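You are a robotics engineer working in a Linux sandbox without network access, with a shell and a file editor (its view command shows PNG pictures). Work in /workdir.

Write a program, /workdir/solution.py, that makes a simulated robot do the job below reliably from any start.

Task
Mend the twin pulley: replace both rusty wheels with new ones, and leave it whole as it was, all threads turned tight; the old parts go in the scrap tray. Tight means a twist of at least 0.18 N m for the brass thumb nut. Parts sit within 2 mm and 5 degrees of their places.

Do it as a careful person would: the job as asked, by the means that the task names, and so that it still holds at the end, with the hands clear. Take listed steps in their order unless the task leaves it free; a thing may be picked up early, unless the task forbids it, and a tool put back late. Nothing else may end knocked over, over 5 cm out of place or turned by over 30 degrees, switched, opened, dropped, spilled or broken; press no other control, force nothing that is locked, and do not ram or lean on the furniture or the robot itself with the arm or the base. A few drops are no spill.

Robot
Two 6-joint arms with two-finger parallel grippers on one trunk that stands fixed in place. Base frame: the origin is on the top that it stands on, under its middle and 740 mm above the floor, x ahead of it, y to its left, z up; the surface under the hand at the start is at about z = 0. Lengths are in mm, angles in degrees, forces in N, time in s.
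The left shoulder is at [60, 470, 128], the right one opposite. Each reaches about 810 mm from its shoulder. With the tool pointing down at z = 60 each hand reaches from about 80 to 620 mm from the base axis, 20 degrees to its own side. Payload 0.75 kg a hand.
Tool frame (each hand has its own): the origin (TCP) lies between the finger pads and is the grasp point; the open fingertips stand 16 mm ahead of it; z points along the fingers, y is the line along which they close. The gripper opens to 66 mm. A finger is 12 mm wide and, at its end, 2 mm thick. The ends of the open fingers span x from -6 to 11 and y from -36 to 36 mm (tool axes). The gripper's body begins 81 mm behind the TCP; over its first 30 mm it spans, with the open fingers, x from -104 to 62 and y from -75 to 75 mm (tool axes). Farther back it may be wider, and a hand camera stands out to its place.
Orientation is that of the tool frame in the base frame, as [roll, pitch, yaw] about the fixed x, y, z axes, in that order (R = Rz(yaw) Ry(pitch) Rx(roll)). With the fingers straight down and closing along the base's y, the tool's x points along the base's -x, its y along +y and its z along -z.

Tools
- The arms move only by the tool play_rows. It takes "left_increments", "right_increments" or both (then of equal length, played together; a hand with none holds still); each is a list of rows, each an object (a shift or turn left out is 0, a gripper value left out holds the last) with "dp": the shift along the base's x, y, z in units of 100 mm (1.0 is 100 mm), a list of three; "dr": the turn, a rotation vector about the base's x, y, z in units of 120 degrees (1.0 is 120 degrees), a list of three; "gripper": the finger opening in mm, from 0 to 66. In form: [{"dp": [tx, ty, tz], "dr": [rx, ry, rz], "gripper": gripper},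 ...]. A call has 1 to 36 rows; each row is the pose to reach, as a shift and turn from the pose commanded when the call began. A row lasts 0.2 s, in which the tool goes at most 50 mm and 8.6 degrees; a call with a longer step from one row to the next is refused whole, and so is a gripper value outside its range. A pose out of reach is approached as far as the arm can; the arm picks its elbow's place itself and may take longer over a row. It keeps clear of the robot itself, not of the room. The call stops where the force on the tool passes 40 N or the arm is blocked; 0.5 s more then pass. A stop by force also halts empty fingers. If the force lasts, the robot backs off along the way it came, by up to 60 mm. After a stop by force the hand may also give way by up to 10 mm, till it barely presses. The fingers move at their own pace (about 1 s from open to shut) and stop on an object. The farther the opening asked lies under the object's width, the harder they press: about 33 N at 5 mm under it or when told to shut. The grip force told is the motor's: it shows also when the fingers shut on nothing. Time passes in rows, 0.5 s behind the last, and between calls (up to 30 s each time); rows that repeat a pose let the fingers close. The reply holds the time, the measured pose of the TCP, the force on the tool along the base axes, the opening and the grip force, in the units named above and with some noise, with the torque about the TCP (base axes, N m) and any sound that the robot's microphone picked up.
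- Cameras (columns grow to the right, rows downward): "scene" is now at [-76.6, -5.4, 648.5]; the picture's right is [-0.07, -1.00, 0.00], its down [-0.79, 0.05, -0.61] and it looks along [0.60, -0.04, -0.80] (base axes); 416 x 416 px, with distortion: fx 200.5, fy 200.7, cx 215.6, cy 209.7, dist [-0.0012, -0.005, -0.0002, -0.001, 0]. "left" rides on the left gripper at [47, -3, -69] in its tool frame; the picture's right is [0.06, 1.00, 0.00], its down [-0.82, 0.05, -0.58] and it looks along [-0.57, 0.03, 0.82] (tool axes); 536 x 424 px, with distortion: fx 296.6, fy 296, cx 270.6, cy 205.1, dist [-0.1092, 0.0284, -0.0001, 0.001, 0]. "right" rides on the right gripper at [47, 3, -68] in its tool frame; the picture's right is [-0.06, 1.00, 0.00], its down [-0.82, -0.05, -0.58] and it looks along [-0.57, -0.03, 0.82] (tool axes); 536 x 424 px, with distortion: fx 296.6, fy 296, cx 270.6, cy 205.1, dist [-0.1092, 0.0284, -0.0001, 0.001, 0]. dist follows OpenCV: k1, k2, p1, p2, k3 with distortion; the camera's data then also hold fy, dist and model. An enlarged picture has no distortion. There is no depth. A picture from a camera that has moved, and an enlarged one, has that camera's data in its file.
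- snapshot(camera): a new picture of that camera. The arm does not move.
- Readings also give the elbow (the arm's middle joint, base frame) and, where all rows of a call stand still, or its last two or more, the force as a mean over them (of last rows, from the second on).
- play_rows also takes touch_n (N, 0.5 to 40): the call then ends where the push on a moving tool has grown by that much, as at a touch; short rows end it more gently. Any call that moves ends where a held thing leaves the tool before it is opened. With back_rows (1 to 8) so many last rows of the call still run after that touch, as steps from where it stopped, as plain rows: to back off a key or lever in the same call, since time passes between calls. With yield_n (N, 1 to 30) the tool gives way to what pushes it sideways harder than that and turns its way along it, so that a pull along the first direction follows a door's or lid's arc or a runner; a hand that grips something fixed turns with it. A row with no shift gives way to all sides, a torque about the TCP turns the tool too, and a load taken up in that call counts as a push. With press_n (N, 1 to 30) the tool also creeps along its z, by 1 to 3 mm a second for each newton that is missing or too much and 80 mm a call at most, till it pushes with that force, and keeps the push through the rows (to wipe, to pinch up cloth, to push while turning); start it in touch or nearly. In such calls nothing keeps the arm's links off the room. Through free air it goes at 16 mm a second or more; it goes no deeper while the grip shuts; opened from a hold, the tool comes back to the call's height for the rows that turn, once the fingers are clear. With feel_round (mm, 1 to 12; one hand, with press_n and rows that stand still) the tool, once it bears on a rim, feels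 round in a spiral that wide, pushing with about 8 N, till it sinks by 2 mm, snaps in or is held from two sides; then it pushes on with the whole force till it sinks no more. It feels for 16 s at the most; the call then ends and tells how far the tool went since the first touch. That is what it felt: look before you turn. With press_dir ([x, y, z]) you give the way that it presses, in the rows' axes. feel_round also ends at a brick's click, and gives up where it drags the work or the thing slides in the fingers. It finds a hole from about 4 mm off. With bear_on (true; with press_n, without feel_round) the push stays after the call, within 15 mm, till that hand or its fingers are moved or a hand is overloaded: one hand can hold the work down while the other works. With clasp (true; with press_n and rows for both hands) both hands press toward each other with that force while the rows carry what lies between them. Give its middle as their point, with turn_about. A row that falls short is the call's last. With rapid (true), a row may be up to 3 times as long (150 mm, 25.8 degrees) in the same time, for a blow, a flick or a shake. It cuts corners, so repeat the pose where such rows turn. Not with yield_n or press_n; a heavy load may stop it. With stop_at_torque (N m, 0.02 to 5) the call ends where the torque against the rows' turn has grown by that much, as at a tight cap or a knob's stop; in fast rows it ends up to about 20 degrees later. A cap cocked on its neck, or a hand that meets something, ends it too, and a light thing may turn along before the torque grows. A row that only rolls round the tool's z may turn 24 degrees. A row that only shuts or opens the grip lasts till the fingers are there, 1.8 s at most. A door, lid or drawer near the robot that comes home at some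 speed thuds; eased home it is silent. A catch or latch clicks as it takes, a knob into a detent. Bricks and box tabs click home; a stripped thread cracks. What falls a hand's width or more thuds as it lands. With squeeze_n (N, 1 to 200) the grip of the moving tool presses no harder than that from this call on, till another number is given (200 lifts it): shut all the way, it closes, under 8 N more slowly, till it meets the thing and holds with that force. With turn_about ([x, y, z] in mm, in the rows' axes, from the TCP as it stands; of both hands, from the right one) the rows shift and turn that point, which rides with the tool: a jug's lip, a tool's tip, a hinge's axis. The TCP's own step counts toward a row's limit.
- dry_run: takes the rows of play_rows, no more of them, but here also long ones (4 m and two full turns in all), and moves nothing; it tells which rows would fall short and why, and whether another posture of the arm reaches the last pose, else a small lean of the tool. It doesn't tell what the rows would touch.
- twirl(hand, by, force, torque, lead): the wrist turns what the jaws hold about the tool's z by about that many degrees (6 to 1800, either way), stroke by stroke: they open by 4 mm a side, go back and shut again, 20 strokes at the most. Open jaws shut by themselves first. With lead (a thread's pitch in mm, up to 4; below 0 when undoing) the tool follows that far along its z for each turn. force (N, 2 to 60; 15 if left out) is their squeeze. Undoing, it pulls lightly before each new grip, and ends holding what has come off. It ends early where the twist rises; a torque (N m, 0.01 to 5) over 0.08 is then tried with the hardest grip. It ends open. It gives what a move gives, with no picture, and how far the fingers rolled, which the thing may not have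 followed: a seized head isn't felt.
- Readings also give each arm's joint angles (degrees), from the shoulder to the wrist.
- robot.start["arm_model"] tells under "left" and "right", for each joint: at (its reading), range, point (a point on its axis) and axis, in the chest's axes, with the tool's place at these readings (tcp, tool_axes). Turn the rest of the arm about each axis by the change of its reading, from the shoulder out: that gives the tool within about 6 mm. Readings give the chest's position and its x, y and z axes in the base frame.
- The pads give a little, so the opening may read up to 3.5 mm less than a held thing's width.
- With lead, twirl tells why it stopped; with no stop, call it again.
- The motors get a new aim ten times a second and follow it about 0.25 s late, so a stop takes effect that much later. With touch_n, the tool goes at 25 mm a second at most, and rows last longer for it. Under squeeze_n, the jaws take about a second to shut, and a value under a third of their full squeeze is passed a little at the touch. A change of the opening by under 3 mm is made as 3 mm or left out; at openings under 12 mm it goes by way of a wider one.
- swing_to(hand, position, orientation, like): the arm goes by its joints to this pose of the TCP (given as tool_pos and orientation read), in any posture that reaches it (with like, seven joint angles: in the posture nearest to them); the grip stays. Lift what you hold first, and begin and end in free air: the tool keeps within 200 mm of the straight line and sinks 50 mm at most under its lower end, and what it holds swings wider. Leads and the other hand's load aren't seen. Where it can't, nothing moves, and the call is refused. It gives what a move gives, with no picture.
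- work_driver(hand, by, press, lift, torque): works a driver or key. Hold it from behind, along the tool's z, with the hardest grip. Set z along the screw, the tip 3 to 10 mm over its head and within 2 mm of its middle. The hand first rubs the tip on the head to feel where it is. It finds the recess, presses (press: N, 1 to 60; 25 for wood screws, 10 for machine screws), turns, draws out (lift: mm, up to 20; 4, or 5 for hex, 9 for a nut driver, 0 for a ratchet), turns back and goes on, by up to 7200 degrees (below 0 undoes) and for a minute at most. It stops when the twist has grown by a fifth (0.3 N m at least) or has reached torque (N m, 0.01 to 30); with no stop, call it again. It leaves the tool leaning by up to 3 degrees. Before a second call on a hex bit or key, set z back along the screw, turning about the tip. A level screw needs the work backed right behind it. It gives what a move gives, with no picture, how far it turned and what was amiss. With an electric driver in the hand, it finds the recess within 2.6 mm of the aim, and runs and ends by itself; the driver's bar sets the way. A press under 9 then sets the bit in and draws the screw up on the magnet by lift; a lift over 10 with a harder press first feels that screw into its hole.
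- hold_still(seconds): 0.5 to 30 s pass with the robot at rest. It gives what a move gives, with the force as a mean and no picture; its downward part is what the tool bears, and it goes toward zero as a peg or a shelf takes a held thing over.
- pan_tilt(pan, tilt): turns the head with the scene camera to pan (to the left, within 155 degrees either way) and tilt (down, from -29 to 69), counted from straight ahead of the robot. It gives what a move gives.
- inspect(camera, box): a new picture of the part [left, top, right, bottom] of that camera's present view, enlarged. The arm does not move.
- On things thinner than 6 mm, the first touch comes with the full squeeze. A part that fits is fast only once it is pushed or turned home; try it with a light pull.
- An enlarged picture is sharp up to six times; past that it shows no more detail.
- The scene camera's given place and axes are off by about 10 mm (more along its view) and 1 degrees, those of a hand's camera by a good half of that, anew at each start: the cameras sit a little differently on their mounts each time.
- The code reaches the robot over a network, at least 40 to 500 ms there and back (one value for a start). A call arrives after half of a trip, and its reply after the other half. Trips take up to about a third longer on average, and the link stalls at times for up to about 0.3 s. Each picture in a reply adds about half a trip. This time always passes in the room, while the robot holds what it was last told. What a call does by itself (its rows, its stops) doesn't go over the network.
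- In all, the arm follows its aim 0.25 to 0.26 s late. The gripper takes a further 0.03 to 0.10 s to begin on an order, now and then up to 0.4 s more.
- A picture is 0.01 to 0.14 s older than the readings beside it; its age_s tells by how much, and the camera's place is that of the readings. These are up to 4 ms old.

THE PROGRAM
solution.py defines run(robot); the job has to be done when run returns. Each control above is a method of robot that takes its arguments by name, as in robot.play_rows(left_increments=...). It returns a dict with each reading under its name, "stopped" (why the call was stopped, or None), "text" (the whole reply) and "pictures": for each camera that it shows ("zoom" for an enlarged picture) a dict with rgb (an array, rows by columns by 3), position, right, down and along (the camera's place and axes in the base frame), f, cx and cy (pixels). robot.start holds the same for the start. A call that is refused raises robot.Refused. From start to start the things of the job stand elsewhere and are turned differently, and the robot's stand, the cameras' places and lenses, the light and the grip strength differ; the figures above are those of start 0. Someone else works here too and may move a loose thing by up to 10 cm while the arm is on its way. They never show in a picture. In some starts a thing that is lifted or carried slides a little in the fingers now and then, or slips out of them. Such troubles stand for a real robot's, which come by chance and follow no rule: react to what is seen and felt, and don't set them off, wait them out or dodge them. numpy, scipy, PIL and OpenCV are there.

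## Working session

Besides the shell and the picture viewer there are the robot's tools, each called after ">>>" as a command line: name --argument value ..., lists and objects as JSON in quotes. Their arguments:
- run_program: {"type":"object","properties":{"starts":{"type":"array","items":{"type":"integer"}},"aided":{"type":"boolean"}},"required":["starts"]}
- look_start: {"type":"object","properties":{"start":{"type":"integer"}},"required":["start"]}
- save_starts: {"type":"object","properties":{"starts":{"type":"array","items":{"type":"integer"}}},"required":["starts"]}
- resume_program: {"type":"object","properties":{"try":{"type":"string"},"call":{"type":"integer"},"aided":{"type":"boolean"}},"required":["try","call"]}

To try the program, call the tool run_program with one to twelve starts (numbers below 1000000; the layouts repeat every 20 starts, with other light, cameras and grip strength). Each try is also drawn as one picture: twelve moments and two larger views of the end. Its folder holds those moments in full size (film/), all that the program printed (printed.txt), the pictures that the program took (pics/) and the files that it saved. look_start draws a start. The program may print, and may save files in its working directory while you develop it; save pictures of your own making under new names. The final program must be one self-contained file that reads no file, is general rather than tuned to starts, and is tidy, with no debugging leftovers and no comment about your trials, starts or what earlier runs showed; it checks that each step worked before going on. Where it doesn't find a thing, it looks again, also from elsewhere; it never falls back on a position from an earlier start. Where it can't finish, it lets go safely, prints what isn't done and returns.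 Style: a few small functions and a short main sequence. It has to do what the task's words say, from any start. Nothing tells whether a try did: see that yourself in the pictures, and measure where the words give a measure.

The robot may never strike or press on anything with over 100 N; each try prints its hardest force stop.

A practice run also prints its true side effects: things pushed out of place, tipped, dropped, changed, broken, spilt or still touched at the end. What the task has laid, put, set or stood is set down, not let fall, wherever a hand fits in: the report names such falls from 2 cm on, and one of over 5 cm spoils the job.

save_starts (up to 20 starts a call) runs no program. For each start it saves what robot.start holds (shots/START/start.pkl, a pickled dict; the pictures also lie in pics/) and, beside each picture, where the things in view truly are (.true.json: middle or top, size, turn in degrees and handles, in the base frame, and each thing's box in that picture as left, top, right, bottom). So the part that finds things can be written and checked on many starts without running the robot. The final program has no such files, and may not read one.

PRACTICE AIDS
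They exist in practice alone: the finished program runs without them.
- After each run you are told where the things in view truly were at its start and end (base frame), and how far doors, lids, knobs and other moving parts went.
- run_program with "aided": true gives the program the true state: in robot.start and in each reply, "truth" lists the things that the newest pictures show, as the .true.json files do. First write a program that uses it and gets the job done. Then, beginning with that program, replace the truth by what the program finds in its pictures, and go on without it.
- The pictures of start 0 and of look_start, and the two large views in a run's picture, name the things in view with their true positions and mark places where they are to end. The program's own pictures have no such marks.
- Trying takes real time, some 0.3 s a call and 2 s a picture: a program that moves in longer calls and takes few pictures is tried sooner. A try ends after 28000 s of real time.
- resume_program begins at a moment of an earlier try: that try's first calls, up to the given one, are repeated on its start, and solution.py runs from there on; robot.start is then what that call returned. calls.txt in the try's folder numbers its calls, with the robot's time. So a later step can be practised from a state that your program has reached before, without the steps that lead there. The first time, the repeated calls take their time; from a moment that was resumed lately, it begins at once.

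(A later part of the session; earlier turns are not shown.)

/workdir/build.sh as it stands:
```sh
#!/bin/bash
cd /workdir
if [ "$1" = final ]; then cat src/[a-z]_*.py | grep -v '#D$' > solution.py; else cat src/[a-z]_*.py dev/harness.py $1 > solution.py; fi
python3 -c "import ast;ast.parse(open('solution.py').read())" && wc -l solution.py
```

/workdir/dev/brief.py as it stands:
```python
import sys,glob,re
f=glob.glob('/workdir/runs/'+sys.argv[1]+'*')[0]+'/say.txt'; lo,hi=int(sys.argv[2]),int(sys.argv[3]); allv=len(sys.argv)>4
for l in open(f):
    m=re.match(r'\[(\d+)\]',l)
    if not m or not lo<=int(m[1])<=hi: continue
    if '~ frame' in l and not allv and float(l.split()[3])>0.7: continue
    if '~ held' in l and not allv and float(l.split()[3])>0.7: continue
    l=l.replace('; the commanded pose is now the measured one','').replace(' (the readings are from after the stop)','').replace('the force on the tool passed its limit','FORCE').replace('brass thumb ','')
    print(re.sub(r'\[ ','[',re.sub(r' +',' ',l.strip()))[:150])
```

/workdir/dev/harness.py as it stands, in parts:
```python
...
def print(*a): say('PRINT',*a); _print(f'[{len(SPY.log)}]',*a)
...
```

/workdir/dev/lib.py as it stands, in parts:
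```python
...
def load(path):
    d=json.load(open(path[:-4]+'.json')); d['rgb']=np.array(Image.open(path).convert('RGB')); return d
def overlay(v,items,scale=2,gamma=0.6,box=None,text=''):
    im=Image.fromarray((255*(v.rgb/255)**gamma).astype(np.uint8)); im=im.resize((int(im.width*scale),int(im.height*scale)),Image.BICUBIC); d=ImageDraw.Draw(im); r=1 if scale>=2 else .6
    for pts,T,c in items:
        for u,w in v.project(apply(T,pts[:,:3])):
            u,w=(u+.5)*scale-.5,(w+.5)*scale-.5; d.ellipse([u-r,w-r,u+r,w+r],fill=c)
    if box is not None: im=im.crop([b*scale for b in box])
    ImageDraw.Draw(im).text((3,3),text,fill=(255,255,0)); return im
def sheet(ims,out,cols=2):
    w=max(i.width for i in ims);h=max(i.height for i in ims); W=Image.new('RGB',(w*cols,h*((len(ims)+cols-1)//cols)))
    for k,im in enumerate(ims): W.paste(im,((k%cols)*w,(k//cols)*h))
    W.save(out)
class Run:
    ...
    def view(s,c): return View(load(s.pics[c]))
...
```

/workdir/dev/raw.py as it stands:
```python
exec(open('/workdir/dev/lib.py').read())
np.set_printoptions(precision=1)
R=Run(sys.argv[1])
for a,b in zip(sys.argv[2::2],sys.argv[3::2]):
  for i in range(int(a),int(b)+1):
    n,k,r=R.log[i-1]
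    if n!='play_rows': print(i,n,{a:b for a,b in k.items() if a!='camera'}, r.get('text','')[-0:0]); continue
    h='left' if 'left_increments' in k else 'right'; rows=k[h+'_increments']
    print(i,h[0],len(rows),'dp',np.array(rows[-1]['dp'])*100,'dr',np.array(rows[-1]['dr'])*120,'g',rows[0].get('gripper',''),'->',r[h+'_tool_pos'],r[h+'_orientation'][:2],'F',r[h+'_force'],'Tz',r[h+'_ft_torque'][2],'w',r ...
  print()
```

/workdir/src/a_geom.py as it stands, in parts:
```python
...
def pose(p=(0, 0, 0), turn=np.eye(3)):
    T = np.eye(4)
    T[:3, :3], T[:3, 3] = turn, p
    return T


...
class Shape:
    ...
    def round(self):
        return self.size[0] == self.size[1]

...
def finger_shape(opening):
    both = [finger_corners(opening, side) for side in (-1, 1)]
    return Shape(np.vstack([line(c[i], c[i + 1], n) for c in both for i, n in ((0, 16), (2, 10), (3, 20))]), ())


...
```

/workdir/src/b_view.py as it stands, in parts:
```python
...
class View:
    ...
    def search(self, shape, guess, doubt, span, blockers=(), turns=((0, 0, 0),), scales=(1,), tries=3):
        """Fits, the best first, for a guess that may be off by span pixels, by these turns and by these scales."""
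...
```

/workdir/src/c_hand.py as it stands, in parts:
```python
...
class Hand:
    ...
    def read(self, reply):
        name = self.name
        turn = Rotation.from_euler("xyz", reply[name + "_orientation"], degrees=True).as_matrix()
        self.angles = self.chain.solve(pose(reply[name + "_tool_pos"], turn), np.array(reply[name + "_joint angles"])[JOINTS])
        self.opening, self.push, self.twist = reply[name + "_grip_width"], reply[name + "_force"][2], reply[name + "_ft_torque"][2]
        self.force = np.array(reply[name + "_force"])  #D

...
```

>>> run_program --starts '[103,126,130,117]' --aided true

```text
start 103: the program ran to its end; ended at 757 s after 546 calls; force stops 0; side effects: none; picture: runs/016_start103/film.png
truly, at the start (base frame, mm): new wheel middle [137.0, -105.0, 6.0], turned 121.0 degrees; new wheel middle [261.0, -276.0, 6.0], turned -115.0 degrees; pulley cover plate middle [240.0, -80.0, 53.0], turned -90.0 degrees; brass thumb nut middle [240.0, -80.0, 64.0], turned -90.0 degrees; rusty wheel middle [240.0, -40.0, 34.0], turned -90.0 degrees; rusty wheel middle [240.0, -120.0, 34.0], turned -90.0 degrees; scrap tray top [230.0, 230.0, 4.0], turned -90.0 degrees; leaflet middle [502.0, -30.0, 133.0], turned -95.0 degrees; scrap tray middle [230.0, 230.0, 14.0], turned -90.0 degrees
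truly, at the end (base frame, mm): new wheel middle [240.0, -40.0, 34.0], turned 165.0 degrees; steel collar middle [240.0, -40.0, 44.0], turned -39.0 degrees; new wheel middle [240.0, -120.0, 34.0], turned -62.0 degrees; steel collar middle [240.0, -120.0, 44.0], turned -94.0 degrees; pulley cover plate middle [240.0, -80.0, 53.0], turned -90.0 degrees; brass thumb nut middle [240.0, -80.0, 63.0], turned -36.0 degrees; rusty wheel middle [223.0, 271.0, 10.0], turned -80.0 degrees; rusty wheel middle [226.0, 193.0, 10.0], turned -107.0 degrees; scrap tray top [219.0, 230.0, 4.0], turned -89.0 degrees; scrap tray middle [219.0, 230.0, 14.0], turned -89.0 degrees
[544] the brass thumb nut is tightened with 0.39 N m

start 126: the program ran to its end; ended at 657 s after 528 calls; force stops 0; side effects: none; picture: runs/016_start126/film.png
truly, at the start (base frame, mm): new wheel middle [363.0, -149.0, 6.0], turned -42.0 degrees; new wheel middle [154.0, 27.0, 6.0], turned 163.0 degrees; pulley cover plate middle [340.0, 70.0, 53.0], turned -90.0 degrees; brass thumb nut middle [340.0, 70.0, 64.0], turned -90.0 degrees; rusty wheel middle [340.0, 110.0, 34.0], turned -90.0 degrees; rusty wheel middle [340.0, 30.0, 34.0], turned -90.0 degrees; scrap tray top [330.0, 380.0, 4.0], turned -90.0 degrees; leaflet middle [535.0, -43.0, 133.0], turned -89.0 degrees; scrap tray middle [330.0, 380.0, 14.0], turned -90.0 degrees
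truly, at the end (base frame, mm): new wheel middle [340.0, 30.0, 34.0], turned -38.0 degrees; new wheel middle [340.0, 110.0, 34.0], turned 157.0 degrees; pulley cover plate middle [340.0, 70.0, 53.0], turned -90.0 degrees; brass thumb nut middle [340.0, 70.0, 63.0], turned -32.0 degrees; rusty wheel middle [329.0, 415.0, 10.0], turned 90.0 degrees; rusty wheel middle [338.0, 336.0, 10.0], turned -89.0 degrees; scrap tray top [328.0, 380.0, 4.0], turned -90.0 degrees; scrap tray middle [328.0, 380.0, 14.0], turned -90.0 degrees
[526] the brass thumb nut is tightened with 0.33 N m

start 130: the program ran to its end; ended at 669 s after 524 calls; force stops 0; side effects: none; picture: runs/016_start130/film.png
truly, at the start (base frame, mm): new wheel middle [142.0, -340.0, 6.0], turned -57.0 degrees; new wheel middle [247.0, -269.0, 6.0], turned 62.0 degrees; pulley cover plate middle [190.0, -80.0, 53.0], turned -90.0 degrees; brass thumb nut middle [190.0, -80.0, 64.0], turned -90.0 degrees; rusty wheel middle [190.0, -40.0, 34.0], turned -90.0 degrees; rusty wheel middle [190.0, -120.0, 34.0], turned -90.0 degrees; scrap tray top [180.0, 230.0, 4.0], turned -90.0 degrees; leaflet middle [430.0, -180.0, 133.0], turned -89.0 degrees; scrap tray middle [180.0, 230.0, 14.0], turned -90.0 degrees
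truly, at the end (base frame, mm): new wheel middle [190.0, -120.0, 34.0], turned -27.0 degrees; new wheel middle [190.0, -40.0, 34.0], turned 112.0 degrees; steel collar middle [190.0, -120.0, 44.0], turned -91.0 degrees; pulley cover plate middle [190.0, -80.0, 53.0], turned -90.0 degrees; brass thumb nut middle [190.0, -80.0, 63.0], turned -43.0 degrees; rusty wheel middle [184.0, 275.0, 10.0], turned -88.0 degrees; rusty wheel middle [181.0, 197.0, 10.0], turned 178.0 degrees; scrap tray top [185.0, 231.0, 4.0], turned -92.0 degrees; leaflet middle [430.0, -180.0, 133.0], turned -89.0 degrees; scrap tray middle [185.0, 231.0, 14.0], turned -92.0 degrees
[522] the brass thumb nut is tightened with 0.34 N m

start 117: the program ran to its end; ended at 821 s after 576 calls; force stops 0; side effects: none; picture: runs/016_start117/film.png
truly, at the start (base frame, mm): new wheel middle [329.0, -7.0, 6.0], turned -9.0 degrees; new wheel middle [310.0, -233.0, 6.0], turned -140.0 degrees; pulley cover plate middle [240.0, -30.0, 53.0], turned -90.0 degrees; brass thumb nut middle [240.0, -30.0, 64.0], turned -90.0 degrees; rusty wheel middle [240.0, 10.0, 34.0], turned -90.0 degrees; rusty wheel middle [240.0, -70.0, 34.0], turned -90.0 degrees; scrap tray top [230.0, 280.0, 4.0], turned -90.0 degrees; leaflet middle [501.0, -109.0, 133.0], turned -95.0 degrees; scrap tray middle [230.0, 280.0, 14.0], turned -90.0 degrees
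truly, at the end (base frame, mm): new wheel middle [240.0, 10.0, 34.0], turned -78.0 degrees; steel collar middle [240.0, 10.0, 44.0], turned -168.0 degrees; new wheel middle [240.0, -70.0, 34.0], turned -103.0 degrees; steel collar middle [240.0, -70.0, 44.0], turned -91.0 degrees; pulley cover plate middle [240.0, -30.0, 53.0], turned -90.0 degrees; brass thumb nut middle [240.0, -30.0, 63.0], turned -37.0 degrees; rusty wheel middle [229.0, 317.0, 10.0], turned -90.0 degrees; rusty wheel middle [230.0, 241.0, 10.0], turned -117.0 degrees; scrap tray top [226.0, 280.0, 4.0], turned -89.0 degrees; scrap tray middle [226.0, 280.0, 14.0], turned -89.0 degrees; leaflet middle [501.0, -109.0, 133.0], turned -95.0 degrees
[359] the steel collar is no longer under the hand
[574] the brass thumb nut is tightened with 0.33 N m
```

```bash
cd /workdir; cat dev/nut.py; grep -h "nut height\|twist" runs/016_start130/say.txt | tail -42 | cut -c1-110; python3 dev/brief.py 016_start117 345 375 all
```

```text
exec(open('/workdir/dev/lib.py').read())
for run in sys.argv[1:]:
    R=Run(run); last=None; out=[]
    for i,(n,k,r) in enumerate(R.log):
        for t in r.get('truth',[]):
            if 'nut' in t['name'] and 'centre' in t:
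                s=(t['centre'][2],[v for a,v in t.items() if a in('turn','yaw','turned')])
                if s!=last: out.append(f"{i+1}:{s[0]:.0f}/{s[1]}")
                last=s; T=t
    print(run,' '.join(out))
print(T)
[69] nut height 60.08 [([190.0, -80.0, 67.0], 0)]
[81] nut height 61.29 [([190.0, -80.0, 68.0], 0)]
[97] nut height 62.23 [([190.0, -80.0, 69.0], 0)]
[113] nut height 63.23 [([190.0, -80.0, 70.0], 0)]
[431] nut height 63.63 [([190.0, -80.0, 70.0], 0)]
[443] nut height 63.03 [([190.0, -80.0, 69.0], 0)]
[453] nut height 61.03 [([190.0, -80.0, 68.0], 0)]
[463] nut height 60.50 [([190.0, -80.0, 67.0], 0)]
[473] nut height 59.46 [([190.0, -80.0, 65.0], 0)]
[484] nut height 58.40 [([190.0, -80.0, 64.0], 0)]
[490] twist 12 -0.02 28.70 [-145.0]
[491] twist 24 -0.01 28.70 [-157.0]
[492] twist 36 -0.01 28.70 [-169.0]
[493] twist 48 0.02 28.70 [179.0]
[494] twist 60 -0.01 28.70 [167.0]
[495] twist 72 0.00 28.70 [155.0]
[496] twist 84 -0.02 28.70 [143.0]
[497] twist 96 -0.05 28.70 [130.0]
[498] twist 108 -0.01 28.70 [118.0]
[499] twist 120 0.00 28.70 [106.0]
[500] twist 132 0.00 28.70 [94.0]
[501] twist 144 0.02 28.70 [83.0]
[502] twist 156 0.03 28.70 [71.0]
[503] twist 168 0.00 28.70 [58.0]
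[504] twist 180 -0.02 28.70 [46.0]
[505] twist 192 -0.03 28.70 [34.0]
[506] twist 204 -0.03 28.70 [22.0]
[507] twist 216 -0.03 28.70 [10.0]
[508] twist 228 -0.04 28.70 [-2.0]
[509] twist 240 -0.03 28.70 [-15.0]
[510] twist 252 0.05 28.70 [-26.0]
[511] twist 264 0.22 28.70 [-38.0]
[512] twist 267 0.29 28.70 [-41.0]
[513] twist 270 0.30 29.00 [-41.0]
[514] twist 273 0.27 29.00 [-42.0]
[515] twist 276 0.20 29.00 [-42.0]
[516] twist 279 0.17 29.00 [-42.0]
[517] twist 282 0.06 28.70 [-42.0]
[518] twist 285 0.01 28.40 [-42.0]
[519] twist 288 0.12 28.10 [-42.0]
[520] twist 291 0.28 28.10 [-42.0]
[521] twist 294 0.34 28.10 [-43.0]
[346] ~ held 0.85 [-0.1 -0.1 0.1] [-0. -0.1 0. ]
[346] ~ frame 0.91 [-0.1 0.4 0.1] [0. -0. -0.]
[346] enter [0.5 -0.3 -2.2] [-0.9 -1.1 7. ]
[349] ~ held 0.75 [0.1 0. -0.3] [0.1 0.3 -0. ]
[349] ~ frame 0.89 [0.2 -0. -0.1] [0. -0. -0.1]
[349] slid [1.8 -0. -1.2] 0.10 [0.5 1.9 2.1]
[352] ~ frame 0.95 [-0.6 -0.2 0.1] [-0.1 0.1 0.1]
[352] ~ measure steel collar 0.98 [-0. 0. -0.3] [0.1 -0.5 0. ]
[356] ~ spot steel collar 0.86 [-1.1 -0.6 1. ] [-0.1 -0.1 0. ]
[359] ~ spot steel collar nothing
[359] PRINT the steel collar is no longer under the hand
[362] ~ spot steel collar nothing
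[366] ~ spot steel collar 0.96 [-1.2 -0.5 3.7] [-2.5 3.3 0. ]
[366] seen [380. 156.8 3.7] 4.17 [([388.0, 159.0, 4.0], 0), ([240.0, -70.0, 44.0], 0)]
[368] ~ spot steel collar 0.93 [0.4 0.4 -1.1] [-0.1 0. -0. ]
[371] ~ spot steel collar 0.91 [0.1 0.5 0.4] [-0.2 0.1 -0. ]
[372] line [0.9 -1.8] 6.39 0.15
[373] line [0.7 -0.4] 5.07 0.58
```

```bash
cd /workdir && grep -h "set down\|tray" runs/016_start103/say.txt | cut -c1-150; python3 - <<'E'
exec(open('dev/lib.py').read())
for run in ('103','130'):
    R=Run('016_start'+run); last=None
    for i,(n,k,r) in enumerate(R.log):
        s=[(t['centre'],t['yaw']) for t in r.get('truth',[]) if 'tray' in t['name'] and 'centre' in t]
        if s and s!=last: print(run,i+1,n,s); last=s
E
```

```text
[124] set down brass thumb nut [ 156.2 -183.4    1. ] 0.00 0.28 [-1.7 -0.1  3.3]
[143] set down cover plate [  36.1 -194.7    0.7] 0.00 0.25 [-0.2 -2.2  0.3]
[162] set down steel collar [ 321.9 -234.2   -0.8] 0.00 0.12 [-0.7 -2.1  0. ]
[184] set down steel collar [ 196.  -242.9   -0.8] 0.00 0.14 [-0.5 -2.9  3.1]
[201] set down rusty wheel [144.5  73.5   0.1] 0.00 0.60 [-1.3 -3.3  1.1]
[216]   ~ spot scrap tray 0.79 [-21.1  10.7   4.1] [-0.   1.   6.7]
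[224] set down rusty wheel [234.3 193.9   7.5] 4.00 0.93 [0.5 0.9 2.8]
[235]   ~ spot scrap tray 0.98 [ 1.8  2.1 -7. ] [ 0.   0.2 -1. ]
[244] set down rusty wheel [228.6 274.5   9.2] 7.66 0.86 [-1.1  1.7  5.3]
103 1 play_rows [([230.0, 230.0, 14.0], -90.0)]
103 225 play_rows [([225.0, 230.0, 14.0], -91.0)]
103 245 play_rows [([219.0, 230.0, 14.0], -89.0)]
130 1 play_rows [([180.0, 230.0, 14.0], -90.0)]
130 257 play_rows [([185.0, 231.0, 14.0], -92.0)]
```

```bash
cd /workdir && ./build.sh dev/x_drop.py
```

```text
1241 solution.py
```

>>> run_program --starts '[104,108,111,112,114,116,119,107]' --aided true

```text
start 104: the program ran to its end; ended at 319 s after 263 calls; force stops 0; side effects: none; picture: runs/017_start104/film.png
truly, at the start (base frame, mm): new wheel middle [405.0, -347.0, 6.0], turned -100.0 degrees; new wheel middle [141.0, -304.0, 6.0], turned 153.0 degrees; pulley cover plate middle [340.0, -30.0, 53.0], turned -90.0 degrees; brass thumb nut middle [340.0, -30.0, 64.0], turned -90.0 degrees; rusty wheel middle [340.0, 10.0, 34.0], turned -90.0 degrees; rusty wheel middle [340.0, -70.0, 34.0], turned -90.0 degrees; scrap tray top [330.0, 280.0, 4.0], turned -90.0 degrees; leaflet middle [592.0, -55.0, 133.0], turned -107.0 degrees; scrap tray middle [330.0, 280.0, 14.0], turned -90.0 degrees
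truly, at the end (base frame, mm): new wheel middle [405.0, -347.0, 6.0], turned -100.0 degrees; new wheel middle [141.0, -304.0, 6.0], turned 153.0 degrees; pulley cover plate middle [340.0, -30.0, 53.0], turned -90.0 degrees; brass thumb nut middle [219.0, -115.0, 7.0], turned -23.0 degrees; rusty wheel middle [340.0, 10.0, 34.0], turned -90.0 degrees; rusty wheel middle [340.0, -70.0, 34.0], turned -90.0 degrees; scrap tray top [330.0, 280.0, 4.0], turned -90.0 degrees; scrap tray middle [330.0, 280.0, 14.0], turned -90.0 degrees
[124] the brass thumb nut slipped in the right hand
[131] the brass thumb nut is no longer under the hand
[160] the right hand missed the brass thumb nut
[190] the right hand missed the brass thumb nut
[216] the right hand missed the brass thumb nut
[245] the right hand missed the brass thumb nut
[261] the right hand missed the brass thumb nut
[263] not done: unscrew brass thumb nut
[263] not done: set aside cover plate
[263] not done: set aside steel collar
[263] not done: set aside steel collar
[263] not done: scrap rusty wheel
[263] not done: scrap rusty wheel
[263] not done: put on new wheel
[263] not done: put on new wheel
[263] not done: put on steel collar
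[263] not done: put on steel collar
[263] not done: put on cover plate
[263] not done: screw on brass thumb nut

start 108: the program ran to its end; ended at 566 s after 387 calls; force stops 0; side effects: none; picture: runs/017_start108/film.png
truly, at the start (base frame, mm): new wheel middle [127.0, -79.0, 6.0], turned -118.0 degrees; new wheel middle [205.0, -298.0, 6.0], turned -138.0 degrees; pulley cover plate middle [240.0, -80.0, 53.0], turned -90.0 degrees; brass thumb nut middle [240.0, -80.0, 64.0], turned -90.0 degrees; rusty wheel middle [240.0, -40.0, 34.0], turned -90.0 degrees; rusty wheel middle [240.0, -120.0, 34.0], turned -90.0 degrees; scrap tray top [230.0, 230.0, 4.0], turned -90.0 degrees; leaflet middle [531.0, -79.0, 133.0], turned -102.0 degrees; scrap tray middle [230.0, 230.0, 14.0], turned -90.0 degrees
truly, at the end (base frame, mm): new wheel middle [240.0, -40.0, 34.0], turned -105.0 degrees; steel collar middle [168.0, 135.0, 11.0], turned 125.0 degrees; new wheel middle [240.0, -120.0, 34.0], turned -92.0 degrees; steel collar middle [240.0, -120.0, 44.0], turned -92.0 degrees; pulley cover plate middle [33.0, -195.0, 4.0], turned -90.0 degrees; brass thumb nut middle [149.0, -163.0, 7.0], turned 180.0 degrees; rusty wheel middle [240.0, 191.0, 10.0], turned -79.0 degrees; rusty wheel middle [250.0, 288.0, 22.0], turned -116.0 degrees; scrap tray top [234.0, 229.0, 4.0], turned -88.0 degrees; scrap tray middle [234.0, 229.0, 14.0], turned -88.0 degrees
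[185] the steel collar slipped in the right hand
[199] the steel collar slipped in the right hand
[248] the rusty wheel slipped in the left hand
[284] the new wheel slipped in the right hand
[379] the steel collar is no longer under the hand
[381] the right arm was unable to get there
[382] the right arm was unable to get there
[383] the right arm was unable to get there
[384] the right arm was unable to get there
[385] the right arm was unable to get there
[386] the right arm was unable to get there
[387] not done: put on steel collar
[387] not done: put on cover plate
[387] not done: screw on brass thumb nut

start 111: the program ran to its end; ended at 374 s after 289 calls; force stops 0; side effects: none; picture: runs/017_start111/film.png
truly, at the start (base frame, mm): new wheel middle [303.0, -362.0, 6.0], turned -44.0 degrees; new wheel middle [302.0, -506.0, 6.0], turned 41.0 degrees; pulley cover plate middle [240.0, -80.0, 53.0], turned -90.0 degrees; brass thumb nut middle [240.0, -80.0, 64.0], turned -90.0 degrees; rusty wheel middle [240.0, -40.0, 34.0], turned -90.0 degrees; rusty wheel middle [240.0, -120.0, 34.0], turned -90.0 degrees; scrap tray top [230.0, 230.0, 4.0], turned -90.0 degrees; scrap tray middle [230.0, 230.0, 14.0], turned -90.0 degrees
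truly, at the end (base frame, mm): new wheel middle [303.0, -362.0, 6.0], turned -44.0 degrees; steel collar middle [240.0, -40.0, 44.0], turned -90.0 degrees; new wheel middle [302.0, -506.0, 6.0], turned 41.0 degrees; steel collar middle [55.0, -19.0, 11.0], turned -32.0 degrees; pulley cover plate middle [26.0, -192.0, 4.0], turned -90.0 degrees; brass thumb nut middle [139.0, -152.0, 7.0], turned -157.0 degrees; rusty wheel middle [240.0, -40.0, 34.0], turned -90.0 degrees; rusty wheel middle [240.0, -120.0, 34.0], turned -90.0 degrees; scrap tray top [230.0, 230.0, 4.0], turned -90.0 degrees; scrap tray middle [230.0, 230.0, 14.0], turned -90.0 degrees
[165] the steel collar slipped in the right hand
[216] the left arm was unable to get there
[257] the right arm was unable to get there
[274] the left arm was unable to get there
[277] the left arm was unable to get there
[280] the left arm was unable to get there
[288] the right arm was unable to get there
[289] not done: set aside steel collar
[289] not done: set aside steel collar
[289] not done: scrap rusty wheel
[289] not done: scrap rusty wheel
[289] not done: put on new wheel
[289] not done: put on new wheel
[289] not done: put on steel collar
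[289] not done: put on steel collar
[289] not done: put on cover plate
[289] not done: screw on brass thumb nut

start 112: the program ran to its end; ended at 356 s after 309 calls; force stops 0; side effects: none; picture: runs/017_start112/film.png
truly, at the start (base frame, mm): new wheel middle [101.0, -112.0, 6.0], turned -149.0 degrees; new wheel middle [273.0, -162.0, 6.0], turned 130.0 degrees; pulley cover plate middle [340.0, 20.0, 53.0], turned -90.0 degrees; brass thumb nut middle [340.0, 20.0, 64.0], turned -90.0 degrees; rusty wheel middle [340.0, 60.0, 34.0], turned -90.0 degrees; rusty wheel middle [340.0, -20.0, 34.0], turned -90.0 degrees; scrap tray top [330.0, 330.0, 4.0], turned -90.0 degrees; scrap tray middle [330.0, 330.0, 14.0], turned -90.0 degrees; leaflet middle [601.0, 4.0, 133.0], turned -87.0 degrees
truly, at the end (base frame, mm): new wheel middle [101.0, -112.0, 6.0], turned -149.0 degrees; new wheel middle [273.0, -162.0, 6.0], turned 130.0 degrees; pulley cover plate middle [340.0, 20.0, 53.0], turned -90.0 degrees; brass thumb nut middle [203.0, 77.0, 7.0], turned 65.0 degrees; rusty wheel middle [340.0, 60.0, 34.0], turned -90.0 degrees; rusty wheel middle [340.0, -20.0, 34.0], turned -90.0 degrees; scrap tray top [330.0, 330.0, 4.0], turned -90.0 degrees; scrap tray middle [330.0, 330.0, 14.0], turned -90.0 degrees
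[132] the brass thumb nut slipped in the left hand
[159] the left hand missed the brass thumb nut
[189] the left hand missed the brass thumb nut
[219] the left hand missed the brass thumb nut
[249] the left hand missed the brass thumb nut
[277] the left hand missed the brass thumb nut
[307] the left hand missed the brass thumb nut
[309] not done: unscrew brass thumb nut
[309] not done: set aside cover plate
[309] not done: set aside steel collar
[309] not done: set aside steel collar
[309] not done: scrap rusty wheel
[309] not done: scrap rusty wheel
[309] not done: put on new wheel
[309] not done: put on new wheel
[309] not done: put on steel collar
[309] not done: put on steel collar
[309] not done: put on cover plate
[309] not done: screw on brass thumb nut

start 114: the program ran to its end; ended at 587 s after 403 calls; force stops 0; side effects: none; picture: runs/017_start114/film.png
truly, at the start (base frame, mm): new wheel middle [427.0, -78.0, 6.0], turned -41.0 degrees; new wheel middle [357.0, -310.0, 6.0], turned 60.0 degrees; pulley cover plate middle [290.0, -30.0, 53.0], turned -90.0 degrees; brass thumb nut middle [290.0, -30.0, 64.0], turned -90.0 degrees; rusty wheel middle [290.0, 10.0, 34.0], turned -90.0 degrees; rusty wheel middle [290.0, -70.0, 34.0], turned -90.0 degrees; scrap tray top [280.0, 280.0, 4.0], turned -90.0 degrees; leaflet middle [600.0, 42.0, 133.0], turned -84.0 degrees; scrap tray middle [280.0, 280.0, 14.0], turned -90.0 degrees
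truly, at the end (base frame, mm): new wheel middle [290.0, 10.0, 34.0], turned -31.0 degrees; steel collar middle [286.0, 179.0, 4.0], turned -112.0 degrees; new wheel middle [290.0, -70.0, 34.0], turned 121.0 degrees; steel collar middle [295.0, -124.0, 30.0], turned -101.0 degrees; pulley cover plate middle [144.0, -160.0, 4.0], turned -90.0 degrees; brass thumb nut middle [383.0, -157.0, 7.0], turned 168.0 degrees; rusty wheel middle [275.0, 314.0, 10.0], turned -89.0 degrees; rusty wheel middle [273.0, 234.0, 10.0], turned -155.0 degrees; scrap tray top [277.0, 279.0, 4.0], turned -91.0 degrees; scrap tray middle [277.0, 279.0, 14.0], turned -91.0 degrees
[192] the steel collar slipped in the left hand
[230] the rusty wheel slipped in the left hand
[359] the steel collar slipped in the right hand
[371] the right hand missed the steel collar
[390] the right arm was unable to get there
[399] the right arm was unable to get there
[400] the right arm was unable to get there
[401] the right arm was unable to get there
[402] the right arm was unable to get there
[403] not done: put on steel collar
[403] not done: put on steel collar
[403] not done: put on cover plate
[403] not done: screw on brass thumb nut

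start 116: the program ran to its end; ended at 109 s after 97 calls; force stops 6, the hardest at 46 N; side effects: none; picture: runs/017_start116/film.png
truly, at the start (base frame, mm): new wheel middle [237.0, -496.0, 6.0], turned 118.0 degrees; new wheel middle [127.0, -296.0, 6.0], turned -162.0 degrees; pulley cover plate middle [140.0, -80.0, 53.0], turned -90.0 degrees; brass thumb nut middle [140.0, -80.0, 64.0], turned -90.0 degrees; rusty wheel middle [140.0, -40.0, 34.0], turned -90.0 degrees; rusty wheel middle [140.0, -120.0, 34.0], turned -90.0 degrees; scrap tray top [130.0, 230.0, 4.0], turned -90.0 degrees; leaflet middle [374.0, -108.0, 133.0], turned -89.0 degrees; scrap tray middle [130.0, 230.0, 14.0], turned -90.0 degrees
truly, at the end (base frame, mm): new wheel middle [237.0, -496.0, 6.0], turned 118.0 degrees; new wheel middle [127.0, -296.0, 6.0], turned -162.0 degrees; pulley cover plate middle [140.0, -80.0, 53.0], turned -90.0 degrees; brass thumb nut middle [140.0, -80.0, 64.0], turned -90.0 degrees; rusty wheel middle [140.0, -40.0, 34.0], turned -90.0 degrees; rusty wheel middle [140.0, -120.0, 34.0], turned -90.0 degrees; scrap tray top [130.0, 230.0, 4.0], turned -90.0 degrees; scrap tray middle [130.0, 230.0, 14.0], turned -90.0 degrees; leaflet middle [374.0, -108.0, 133.0], turned -89.0 degrees
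[38] the right arm was unable to get there
[48] the right arm was stopped in row 2 (right hand): the force on the tool passed its limit at 46 N (the readings are from after the stop); the commanded pose is now the measured one
[57] the right arm was stopped in row 2 (right hand): the force on the tool passed its limit at 45 N (the readings are from after the stop); the commanded pose is now the measured one
[68] the right arm was stopped in row 2 (right hand): the force on the tool passed its limit at 43 N (the readings are from after the stop); the commanded pose is now the measured one
[77] the right arm was stopped in row 2 (right hand): the force on the tool passed its limit at 43 N (the readings are from after the stop); the commanded pose is now the measured one
[86] the right arm was stopped in row 2 (right hand): the force on the tool passed its limit at 44 N (the readings are from after the stop); the commanded pose is now the measured one
[95] the right arm was stopped in row 2 (right hand): the force on the tool passed its limit at 42 N (the readings are from after the stop); the commanded pose is now the measured one
[97] not done: unscrew brass thumb nut
[97] not done: set aside cover plate
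[97] not done: set aside steel collar
[97] not done: set aside steel collar
[97] not done: scrap rusty wheel
[97] not done: scrap rusty wheel
[97] not done: put on new wheel
[97] not done: put on new wheel
[97] not done: put on steel collar
[97] not done: put on steel collar
[97] not done: put on cover plate
[97] not done: screw on brass thumb nut

start 119: the program ran to its end; ended at 350 s after 275 calls; force stops 0; side effects: none; picture: runs/017_start119/film.png
truly, at the start (base frame, mm): new wheel middle [158.0, -272.0, 6.0], turned -33.0 degrees; new wheel middle [-7.0, -232.0, 6.0], turned 33.0 degrees; pulley cover plate middle [190.0, -80.0, 53.0], turned -90.0 degrees; brass thumb nut middle [190.0, -80.0, 64.0], turned -90.0 degrees; rusty wheel middle [190.0, -40.0, 34.0], turned -90.0 degrees; rusty wheel middle [190.0, -120.0, 34.0], turned -90.0 degrees; scrap tray top [180.0, 230.0, 4.0], turned -90.0 degrees; leaflet middle [444.0, -127.0, 133.0], turned -92.0 degrees; scrap tray middle [180.0, 230.0, 14.0], turned -90.0 degrees
truly, at the end (base frame, mm): new wheel middle [158.0, -272.0, 6.0], turned -33.0 degrees; steel collar middle [35.0, -77.0, 4.0], turned -66.0 degrees; new wheel middle [-7.0, -232.0, 6.0], turned 33.0 degrees; steel collar middle [68.0, -209.0, 4.0], turned 18.0 degrees; pulley cover plate middle [242.0, -281.0, 4.0], turned -80.0 degrees; brass thumb nut middle [90.0, -163.0, 7.0], turned -105.0 degrees; rusty wheel middle [190.0, -40.0, 34.0], turned -91.0 degrees; rusty wheel middle [190.0, -120.0, 34.0], turned -89.0 degrees; scrap tray top [180.0, 230.0, 4.0], turned -90.0 degrees; scrap tray middle [180.0, 230.0, 14.0], turned -90.0 degrees; leaflet middle [444.0, -127.0, 133.0], turned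 -92.0 degrees
[137] the brass thumb nut slipped in the right hand
[173] the cover plate slipped in the right hand
[186] the steel collar slipped in the right hand
[201] the steel collar slipped in the right hand
[214] the right hand missed the steel collar
[226] the right hand missed the steel collar
[238] the right hand missed the steel collar
[250] the right hand missed the steel collar
[261] the right hand missed the steel collar
[273] the right hand missed the steel collar
[275] not done: set aside steel collar
[275] not done: scrap rusty wheel
[275] not done: scrap rusty wheel
[275] not done: put on new wheel
[275] not done: put on new wheel
[275] not done: put on steel collar
[275] not done: put on steel collar
[275] not done: put on cover plate
[275] not done: screw on brass thumb nut

start 107: the program ran to its end; ended at 909 s after 707 calls; force stops 0; side effects: none; picture: runs/017_start107/film.png
truly, at the start (base frame, mm): new wheel middle [260.0, -345.0, 6.0], turned 161.0 degrees; new wheel middle [252.0, -155.0, 6.0], turned -140.0 degrees; pulley cover plate middle [290.0, 20.0, 53.0], turned -90.0 degrees; brass thumb nut middle [290.0, 20.0, 64.0], turned -90.0 degrees; rusty wheel middle [290.0, 60.0, 34.0], turned -90.0 degrees; rusty wheel middle [290.0, -20.0, 34.0], turned -90.0 degrees; scrap tray top [280.0, 330.0, 4.0], turned -90.0 degrees; leaflet middle [484.0, 54.0, 133.0], turned -90.0 degrees; scrap tray middle [280.0, 330.0, 14.0], turned -90.0 degrees
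truly, at the end (base frame, mm): new wheel middle [290.0, -20.0, 34.0], turned 166.0 degrees; new wheel middle [290.0, 60.0, 34.0], turned 151.0 degrees; steel collar middle [290.0, -20.0, 44.0], turned -87.0 degrees; pulley cover plate middle [290.0, 20.0, 53.0], turned -90.0 degrees; brass thumb nut middle [290.0, 20.0, 63.0], turned 159.0 degrees; rusty wheel middle [278.0, 362.0, 10.0], turned -89.0 degrees; rusty wheel middle [279.0, 282.0, 10.0], turned 105.0 degrees; scrap tray top [277.0, 332.0, 4.0], turned -89.0 degrees; scrap tray middle [277.0, 332.0, 14.0], turned -89.0 degrees
[125] the brass thumb nut slipped in the left hand
[237] the rusty wheel slipped in the left hand
[299] the new wheel slipped in the right hand
[338] the new wheel slipped in the right hand
[437] the new wheel slipped in the left hand
[568] the brass thumb nut slipped in the left hand
[705] the brass thumb nut is tightened with 0.40 N m
```

```bash
cd /workdir; python3 dev/brief.py 017_start116 28 58 all; python3 dev/raw.py 017_start116 29 49 | cut -c1-170
```

```text
[28] survey [129. 240.] [array([111., -291.]), array([219., -492.]), array([522., -648.]), array([261., -705.])]
[30] ~ frame 0.84 [3. -5.2 0.8] [-0.3 0.8 0.4]
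[33] ~ frame 0.84 [7.1 -5.3 -4. ] [-0.2 -0. -0.1]
[33] ~ measure nut 0.92 [-0. 0. 0.2] [-0.1 -0.2 0. ]
[33] nut height 57.16 [([140.0, -80.0, 64.0], 0)]
[35] ~ frame 0.89 [-0.6 0.5 0.4] [-0.1 0.1 0.1]
[35] line [-6.8 -1.9] 17.15 1.16
[37] ~ frame 0.91 [-0.1 -0.1 -0.5] [0. -0. -0.]
[37] line [-6.5 -2.1] 17.11 1.05
[38] PRINT the right arm was unable to get there
[42] ~ frame 0.82 [-6.9 -5.1 -2.7] [0.1 0.2 0.2]
[45] ~ frame 0.86 [6.9 -4.1 -3. ] [0. 0. -0.1]
[45] ~ measure nut 0.92 [-0. -0. 0.7] [0.1 -1.3 -0. ]
[45] nut height 57.90 [([140.0, -80.0, 64.0], 0)]
[47] ~ frame 0.88 [-0.3 -0.7 -0.6] [-0.2 0.1 0. ]
[47] line [-7.7 -0.2] 16.05 0.75
[48] stopped stopped in row 2 (right hand): FORCE at 46 N []
[48] PRINT the right arm was stopped in row 2 (right hand): FORCE at 46 N
[51] ~ frame 0.83 [-7.2 -4.8 -2.7] [-0. 0.2 0.3]
[54] ~ frame 0.89 [7. -5.5 -3.3] [-0.4 -0.1 -0.3]
[54] ~ measure nut 0.94 [-0. -0. -0.9] [0.1 -0.2 -0. ]
[54] nut height 57.05 [([140.0, -80.0, 64.0], 0)]
[56] ~ frame 0.92 [-0.5 0.4 -0.1] [0. 0.1 0.1]
[56] line [-6.9 -1.2] 17.22 0.91
[57] stopped stopped in row 2 (right hand): FORCE at 45 N []
[57] PRINT the right arm was stopped in row 2 (right hand): FORCE at 45 N
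29 r 15 dp [-157.2  355.6 -157.5] dr [ 1.   2.2 -3.3] g 47.0 -> [141.3, -78.2, 87.2] [179.3, -0.5] F [0.3, -2.4, -0.3] Tz 0.02 w 47.0 
30 snapshot {} 
31 r 2 dp [-0.   0.   0.2] dr [ 0.  0. -0.] g  -> [141.3, -77.9, 87.3] [179.2, -0.5] F [0.1, -2.4, -1.3] Tz 0.02 w 47.0 
32 r 8 dp [  6.2  -8.1 -29. ] dr [ -0.8   3.  -80.4] g 47.0 -> [148.1, -81.4, 71.6] [-179.8, -1.5] F [-0.7, -8.2, 16.7] Tz 0.21 w 47.5 
33 snapshot {} 
34 r 3 dp [-10.2  -3.3   0.6] dr [ 1.2 -0.4  0.8] g  -> [147.5, -82.1, 72.0] [179.2, -3.3] F [4.6, -1.2, 15.5] Tz 0.08 w 46.4 
35 snapshot {} 
36 r 2 dp [ -8.2  -5.4 -14.1] dr [-2.8  1.1  1.3] g  -> [147.2, -82.1, 71.9] [179.2, -3.2] F [6.7, -3.7, 27.0] Tz 0.01 w 46.0 
37 snapshot {} 
38 r 2 dp [-7.1 -4.7 -8.6] dr [-1.8  0.8  0.8] g  -> [147.0, -82.0, 71.8] [179.3, -3.1] F [8.9, -0.6, 32.2] Tz 0.0 w 45.6 
39 r 5 dp [ 8.4 13.4 41.1] dr [ 4.  -1.1 -0.4] g  -> [130.7, -85.5, 73.2] [-179.1, -0.7] F [-0.4, -1.5, -0.7] Tz -0.03 w 47.0 
40 r 2 dp [-0.1 -0.4 17.5] dr [-0.  0.  0.] g  -> [130.7, -85.1, 85.8] [-178.8, 0.0] F [0.1, -1.2, -0.6] Tz 0.01 w 47.0 
41 r 8 dp [10.3 -1.4  5.6] dr [ 1.5 -3.8 78.3] g 47.0 -> [136.3, -86.0, 93.1] [179.6, -1.1] F [-0.7, 0.7, -0.5] Tz -0.04 w 47.0 
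42 snapshot {} 
43 r 2 dp [-0.1  0.   0. ] dr [ 0. -0.  0.] g  -> [136.4, -85.8, 93.4] [179.5, -1.0] F [-0.2, -0.1, -1.3] Tz -0.05 w 47.0 
44 r 8 dp [  9.4   0.1 -42.2] dr [ -1.7   2.9 -80.4] g 47.0 -> [148.7, -83.9, 71.5] [-179.8, -1.3] F [-0.3, -8.4, 17.6] Tz 0.26 w 47.2 
45 snapshot {} 
46 r 3 dp [-10.8  -2.1  -7.6] dr [-0.2  0.1 -0.2] g  -> [148.2, -84.4, 71.6] [179.7, -2.1] F [3.2, -9.9, 30.2] Tz 0.39 w 47.0 
47 snapshot {} 
48 r 2 dp [-8.4 -2.2 -7.5] dr [-0.7  0.6  0.5] g  -> [148.1, -84.5, 71.9] [179.5, -2.3] F [-0.4, -0.9, 4.6] Tz 0.03 w 47.0 stopped in row 2 (right hand): the force
49 r 5 dp [ 0.4  2.9 26.3] dr [ 1.  -0.2  0.2] g  -> [148.1, -83.7, 90.1] [179.6, -2.1] F [0.0, 0.9, -1.4] Tz -0.05 w 47.0 
```

```bash
cd /workdir && python3 dev/brief.py 017_start104 122 162 all | cut -c1-120;  python3 dev/brief.py 017_start112 130 160 all | cut -c1-120 | head -20
```

```text
[123] SOUND heard: thud
[123] stopped DROPPED on purpose []
[124] PRINT the nut slipped in the right hand
[126] ~ spot nut 0.56 [-4. -28.6 54.7] [29.5 10.9 -0. ]
[126] seen [295.9 -118.7 54.7] 31.49 [([219.0, -115.0, 7.0], 180)]
[128] ~ spot nut 0.67 [42.1 7.9 -5. ] [15.4 -4.4 0.1]
[128] seen [300.7 -76.6 46.7] 45.28 [([219.0, -115.0, 7.0], 180)]
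[131] ~ spot nut nothing
[131] PRINT the nut is no longer under the hand
[134] ~ spot nut 0.87 [17. 10.9 -7.3] [21.1 17. 0.1]
[134] seen [295. -55.8 47.2] 69.87 [([219.0, -115.0, 7.0], 180)]
[136] ~ spot nut 0.91 [0.6 -2.1 -2.5] [0.9 -6.7 -0. ]
[136] seen [293.5 -55.8 44.3] 68.87 [([219.0, -115.0, 7.0], 180)]
[139] ~ spot nut 1.00 [11.2 3.4 -11. ] [-6. 6.1 0. ]
[139] seen [284.9 -42.7 40.7] 64.82 [([219.0, -115.0, 7.0], 180)]
[141] ~ spot nut 1.00 [4.4 2.9 -4.2] [-7.5 -2.4 -0. ]
[141] seen [280.5 -37.6 40.3] 56.95 [([219.0, -115.0, 7.0], 180)]
[141] line [-4.8 5.7] 6.88 0.19
[143] ~ spot nut 1.00 [-0.7 1.9 -1. ] [-1.9 -0.5 -0. ]
[143] seen [278.6 -37.7 41.4] 54.99 [([219.0, -115.0, 7.0], 180)]
[143] line [-0.8 -1.3] 6.88 0.17
[145] ~ spot nut 1.00 [-4.9 0.3 0.1] [-0. -0.2 -0. ]
[145] seen [277.6 -42.2 42.9] 54.91 [([219.0, -115.0, 7.0], 180)]
[145] line [-1.5 -5.4] 5.57 0.11
[147] ~ spot nut 0.87 [2.9 0.5 -0.4] [-0.2 -0.1 0. ]
[147] seen [277.5 -39.3 42.4] 54.68 [([219.0, -115.0, 7.0], 180)]
[147] line [-0.1 2.3] 5.94 1.41
[149] ~ spot nut 1.00 [1.1 -2.2 0.1] [-0.1 0. 0. ]
[149] seen [278.9 -38.9 40.5] 54.60 [([219.0, -115.0, 7.0], 180)]
[149] line [1.7 2.2] 7.97 1.56
[151] ~ spot nut 1.00 [3.4 0.6 0. ] [0.1 0.1 0. ]
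[151] seen [279.3 -35.5 40.1] 54.71 [([219.0, -115.0, 7.0], 180)]
[151] line [0.4 1.8] 7.67 0.56
[153] ~ spot nut 1.00 [-0.2 4.3 0. ] [-0.1 -0. -0. ]
[153] seen [276.9 -34.4 43.6] 54.62 [([219.0, -115.0, 7.0], 180)]
[153] line [-2.5 1.2] 3.82 0.41
[155] ~ spot nut 1.00 [0.6 2.1 -0.2] [-0.3 -0.1 0. ]
[155] seen [275.6 -33.2 44.9] 54.33 [([219.0, -115.0, 7.0], 180)]
[155] line [-2.2 1. ] 2.32 0.85
[159] take nut 0.00 [2. -0.9 15.6] [-0.7 -1.1 -0.8]
[160] PRINT the right hand missed the nut
[131] SOUND heard: thud
[131] stopped DROPPED on purpose []
[132] PRINT the nut slipped in the left hand
[134] ~ spot nut 0.56 [11.9 44.1 6.6] [4.8 -12. 0.3]
[134] seen [313. 114.1 6.6] 12.90 [([203.0, 77.0, 7.0], 180)]
[136] ~ spot nut 0.70 [24.9 20.4 5.4] [4. 2.9 0.1]
[136] seen [341.9 105.1 18.7] 12.56 [([203.0, 77.0, 7.0], 180)]
[139] ~ spot nut 0.64 [17.1 -0.1 20. ] [11.6 25.1 -0.1]
[139] seen [346.7 91.8 40.9] 25.56 [([203.0, 77.0, 7.0], 180)]
[141] ~ spot nut 1.00 [-1.7 -0.1 10.5] [9.7 24.4 -0. ]
[141] seen [344.3 88.7 50.7] 49.85 [([203.0, 77.0, 7.0], 180)]
[141] line [-3.8 -1.2] -11.59 2.00
[143] ~ spot nut 0.78 [5.1 5.2 0. ] [3.8 5.4 0. ]
[143] seen [351.6 88.3 50.2] 56.45 [([203.0, 77.0, 7.0], 180)]
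[143] line [6.7 0.3] 4.09 0.06
[145] ~ spot nut 1.00 [4.1 5.7 0.8] [0.3 0.1 -0. ]
[145] seen [358.6 88. 50.9] 56.72 [([203.0, 77.0, 7.0], 180)]
[145] line [8.6 0.9] 11.08 0.26
[147] ~ spot nut 0.73 [-0.8 -0.8 -18.3] [5.6 7.3 0. ]
[147] seen [357.3 103.3 41. ] 65.95 [([203.0, 77.0, 7.0], 180)]
```

```bash
cd /workdir && grep -H "mount\|pulley \[" runs/01[67]*/say.txt | sed 's/runs.0//; s/.say.txt//; s/array//g' | cut -c1-190
```

```text
16_start103:[5] mount left 1.00 [ 47.7   3.4 -65.1]
16_start103:[6] mount right 1.00 [ 44.1  -1.8 -69.4]
16_start103:[20] pulley [247.4 -76.1] 3.00 [-10.4  -7.9] [(([-5.2, -7.8,  4.7]), ([-2.8,  0.6,  1.3])), (([5.2, 7.8, 3.7]), ([-0.5, -0.2, -2.3]))]
16_start117:[5] mount left 1.00 [ 43.1  -0.8 -62.9]
16_start117:[6] mount right 1.00 [ 51.8   2.4 -67.5]
16_start117:[20] pulley [235.7 -31.7] 0.00 [ 4.3 10.7] [(([-4. , -8.4,  7.3]), ([-1.5,  2. , -5.8])), (([4. , 8.4, 3.9]), ([-2. ,  4. , -0.6]))]
16_start126:[5] mount left 1.00 [ 50.9  -7.1 -75.3]
16_start126:[6] mount right 1.00 [ 49.9   2.8 -68.8]
16_start126:[20] pulley [335.6  69. ] 3.00 [-5.6 -9. ] [(([ 2.3, -3.8,  5. ]), ([1.5, 2.2, 2.9])), (([-2.3,  3.8,  0.5]), ([-3.1,  1.5, -3.6]))]
16_start130:[5] mount left 1.00 [ 52.1  -4.9 -74. ]
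16_start130:[6] mount right 1.00 [ 54.   -0.2 -69.9]
16_start130:[20] pulley [194.7 -81.8] 0.00 [-14.7   0.8] [(([ 0.7, -9.7,  2.3]), ([-0.6,  0.9, -3. ])), (([-0.7,  9.7,  3.9]), ([-2.7,  1. ,  0.1]))]
17_start104:[5] mount left 1.00 [ 48.3 -10.2 -75.6]
17_start104:[6] mount right 1.00 [ 47.8   0.1 -63.8]
17_start104:[20] pulley [336.  -36.3] 0.00 [36.   6.3] [(([ 6.2, -5.6,  5.7]), ([2.3, 2.2, 2.4])), (([-6.2,  5.6,  2.9]), ([-2.1,  1.6, -0.2]))]
17_start107:[5] mount left 1.00 [ 50.8   0.3 -70. ]
17_start107:[6] mount right 1.00 [ 41.    4.5 -60.6]
17_start107:[20] pulley [283.   19.8] 0.00 [17.  10.2] [(([-1.1, -0. ,  7.6]), ([ 1.6,  1.8, -0.3])), (([1.1, 0. , 7. ]), ([2.7, 1.6, 0.2]))]
17_start108:[5] mount left 1.00 [ 54.   -3.6 -73. ]
17_start108:[6] mount right 1.00 [ 43.2   5.9 -70. ]
17_start108:[20] pulley [248.7 -76.5] 3.00 [-11.7  19.5] [(([-3. , -9.3,  3.2]), ([-2.3,  1.3,  8.3])), (([3. , 9.3, 2.4]), ([-1.8,  0.3, -7.3]))]
17_start111:[4] mount left 1.00 [ 46.8  -5.1 -64.7]
17_start111:[5] mount right 1.00 [ 38.6   6.8 -62. ]
17_start111:[19] pulley [243.5 -82.5] 0.00 [-33.5  10.5] [(([-0.1, -4. ,  6.7]), ([ 0.5, -1.1, -0.6])), (([0.1, 4. , 2.9]), ([-1.1,  0.6,  2.8]))]
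17_start112:[5] mount left 1.00 [ 53.3   2.8 -80. ]
17_start112:[6] mount right 1.00 [ 46.9   4.2 -69.6]
17_start112:[20] pulley [342.4  13.6] 0.00 [5.6 4.4] [(([ 3.2, -3.5,  6.8]), ([ 3.1, -0.7,  0.6])), (([-3.2,  3.5,  4.5]), ([-2.1,  0.4,  0.4]))]
17_start114:[5] mount left 1.00 [ 52.2   0.4 -76.4]
17_start114:[6] mount right 1.00 [ 45.9   0.4 -69.4]
17_start114:[20] pulley [297.2 -21.9] 0.00 [-27.2 -11.1] [(([-17.1,  -9.3,   1.2]), ([-6.4, -1.1, -2.4])), (([17.1,  9.3,  5.4]), ([1.7, 2.8, 4.6]))]
17_start116:[5] mount left 1.00 [ 40.9  -2.5 -70.9]
17_start116:[6] mount right 0.76 [ 51.4   5.  -59. ]
17_start116:[20] pulley [132.7 -80.4] -3.00 [ 8.3 -3.6] [(([11.6,  1.3,  4.9]), ([ 3.9,  2.4, -4.8])), (([-11.6,  -1.3,  24. ]), ([-0.7,  0.8,  2.3]))]
17_start119:[5] mount left 1.00 [ 55.8  -0.9 -71.2]
17_start119:[6] mount right 1.00 [ 47.    5.3 -67.1]
17_start119:[20] pulley [199.5 -74.7] 0.00 [-4.5 -3.3] [(([-3.3, -8.9,  2.7]), ([-4.4,  0.5,  2.1])), (([3.3, 8.9, 5. ]), ([ 0.1, -1. ,  0.4]))]
```

```bash
cd /workdir && cat > dev/t4.py <<'E'
exec(open('/workdir/dev/lib.py').read())
R=Run('017_start116'); v=R.view(6); r=R.log[3][2]
class Rb: start=dict(R.start,pictures={'right':load(R.dir+'/pics/000_right.png') if os.path.exists(R.dir+'/pics/000_right.png') else None})
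st=inv(pose(r['right_tool_pos'],Rotation.from_euler('xyz',r['right_orientation'],degrees=True).as_matrix()))@v.T
sh=finger_shape(r['right_grip_width']); ims=[]
for tries,span in ((3,60),(8,60),(8,90)):
    F=v.search(sh,inv(st),(8,8,8,.5,.5,.5),span,scales=np.arange(0.82,1.2,0.03),tries=tries)
    print(tries,span,[(round(a,2),inv(T)[:3,3].round(1)) for T,a in F])
    ims.append(overlay(v,[(sh.edges,F[0][0],(0,255,0)),(sh.edges,inv(st),(255,0,0))],scale=1))
sheet(ims,'dev/m.png',3)
E
python3 dev/t4.py
```

```text
3 60 [(0.76, array([ 51.5,   5. , -59. ])), (0.72, array([ 53.9,   6.8, -69.1])), (0.71, array([ 54.7,   2.1, -70.2])), (0.1, array([ 42.8,   2.1, -61.2]))]
8 60 [(0.76, array([ 51.5,   5. , -59. ])), (0.76, array([ 51.5,   5. , -59. ])), (0.72, array([ 53.9,   6.8, -69.1])), (0.72, array([ 53.9,   6.8, -69.1])), (0.71, array([ 54.7,   2.1, -70.2])), (0.47, array([ 50.8,  -0.6, -62.5])), (0.47, array([ 47.5,  -1.8, -57. ])), (0.47, array([ 47.1,  -2.5, -55.5])), (0.1, array([ 42.8,   2.1, -61.2]))]
8 90 [(0.76, array([ 51.5,   5. , -59. ])), (0.76, array([ 51.5,   5. , -59. ])), (0.72, array([ 53.9,   6.8, -69.1])), (0.72, array([ 53.9,   6.8, -69.1])), (0.71, array([ 54.7,   2.1, -70.2])), (0.47, array([ 50.8,  -0.6, -62.5])), (0.47, array([ 47.5,  -1.8, -57. ])), (0.47, array([ 47.1,  -2.5, -55.5])), (0.1, array([ 42.8,   2.1, -61.2]))]
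```

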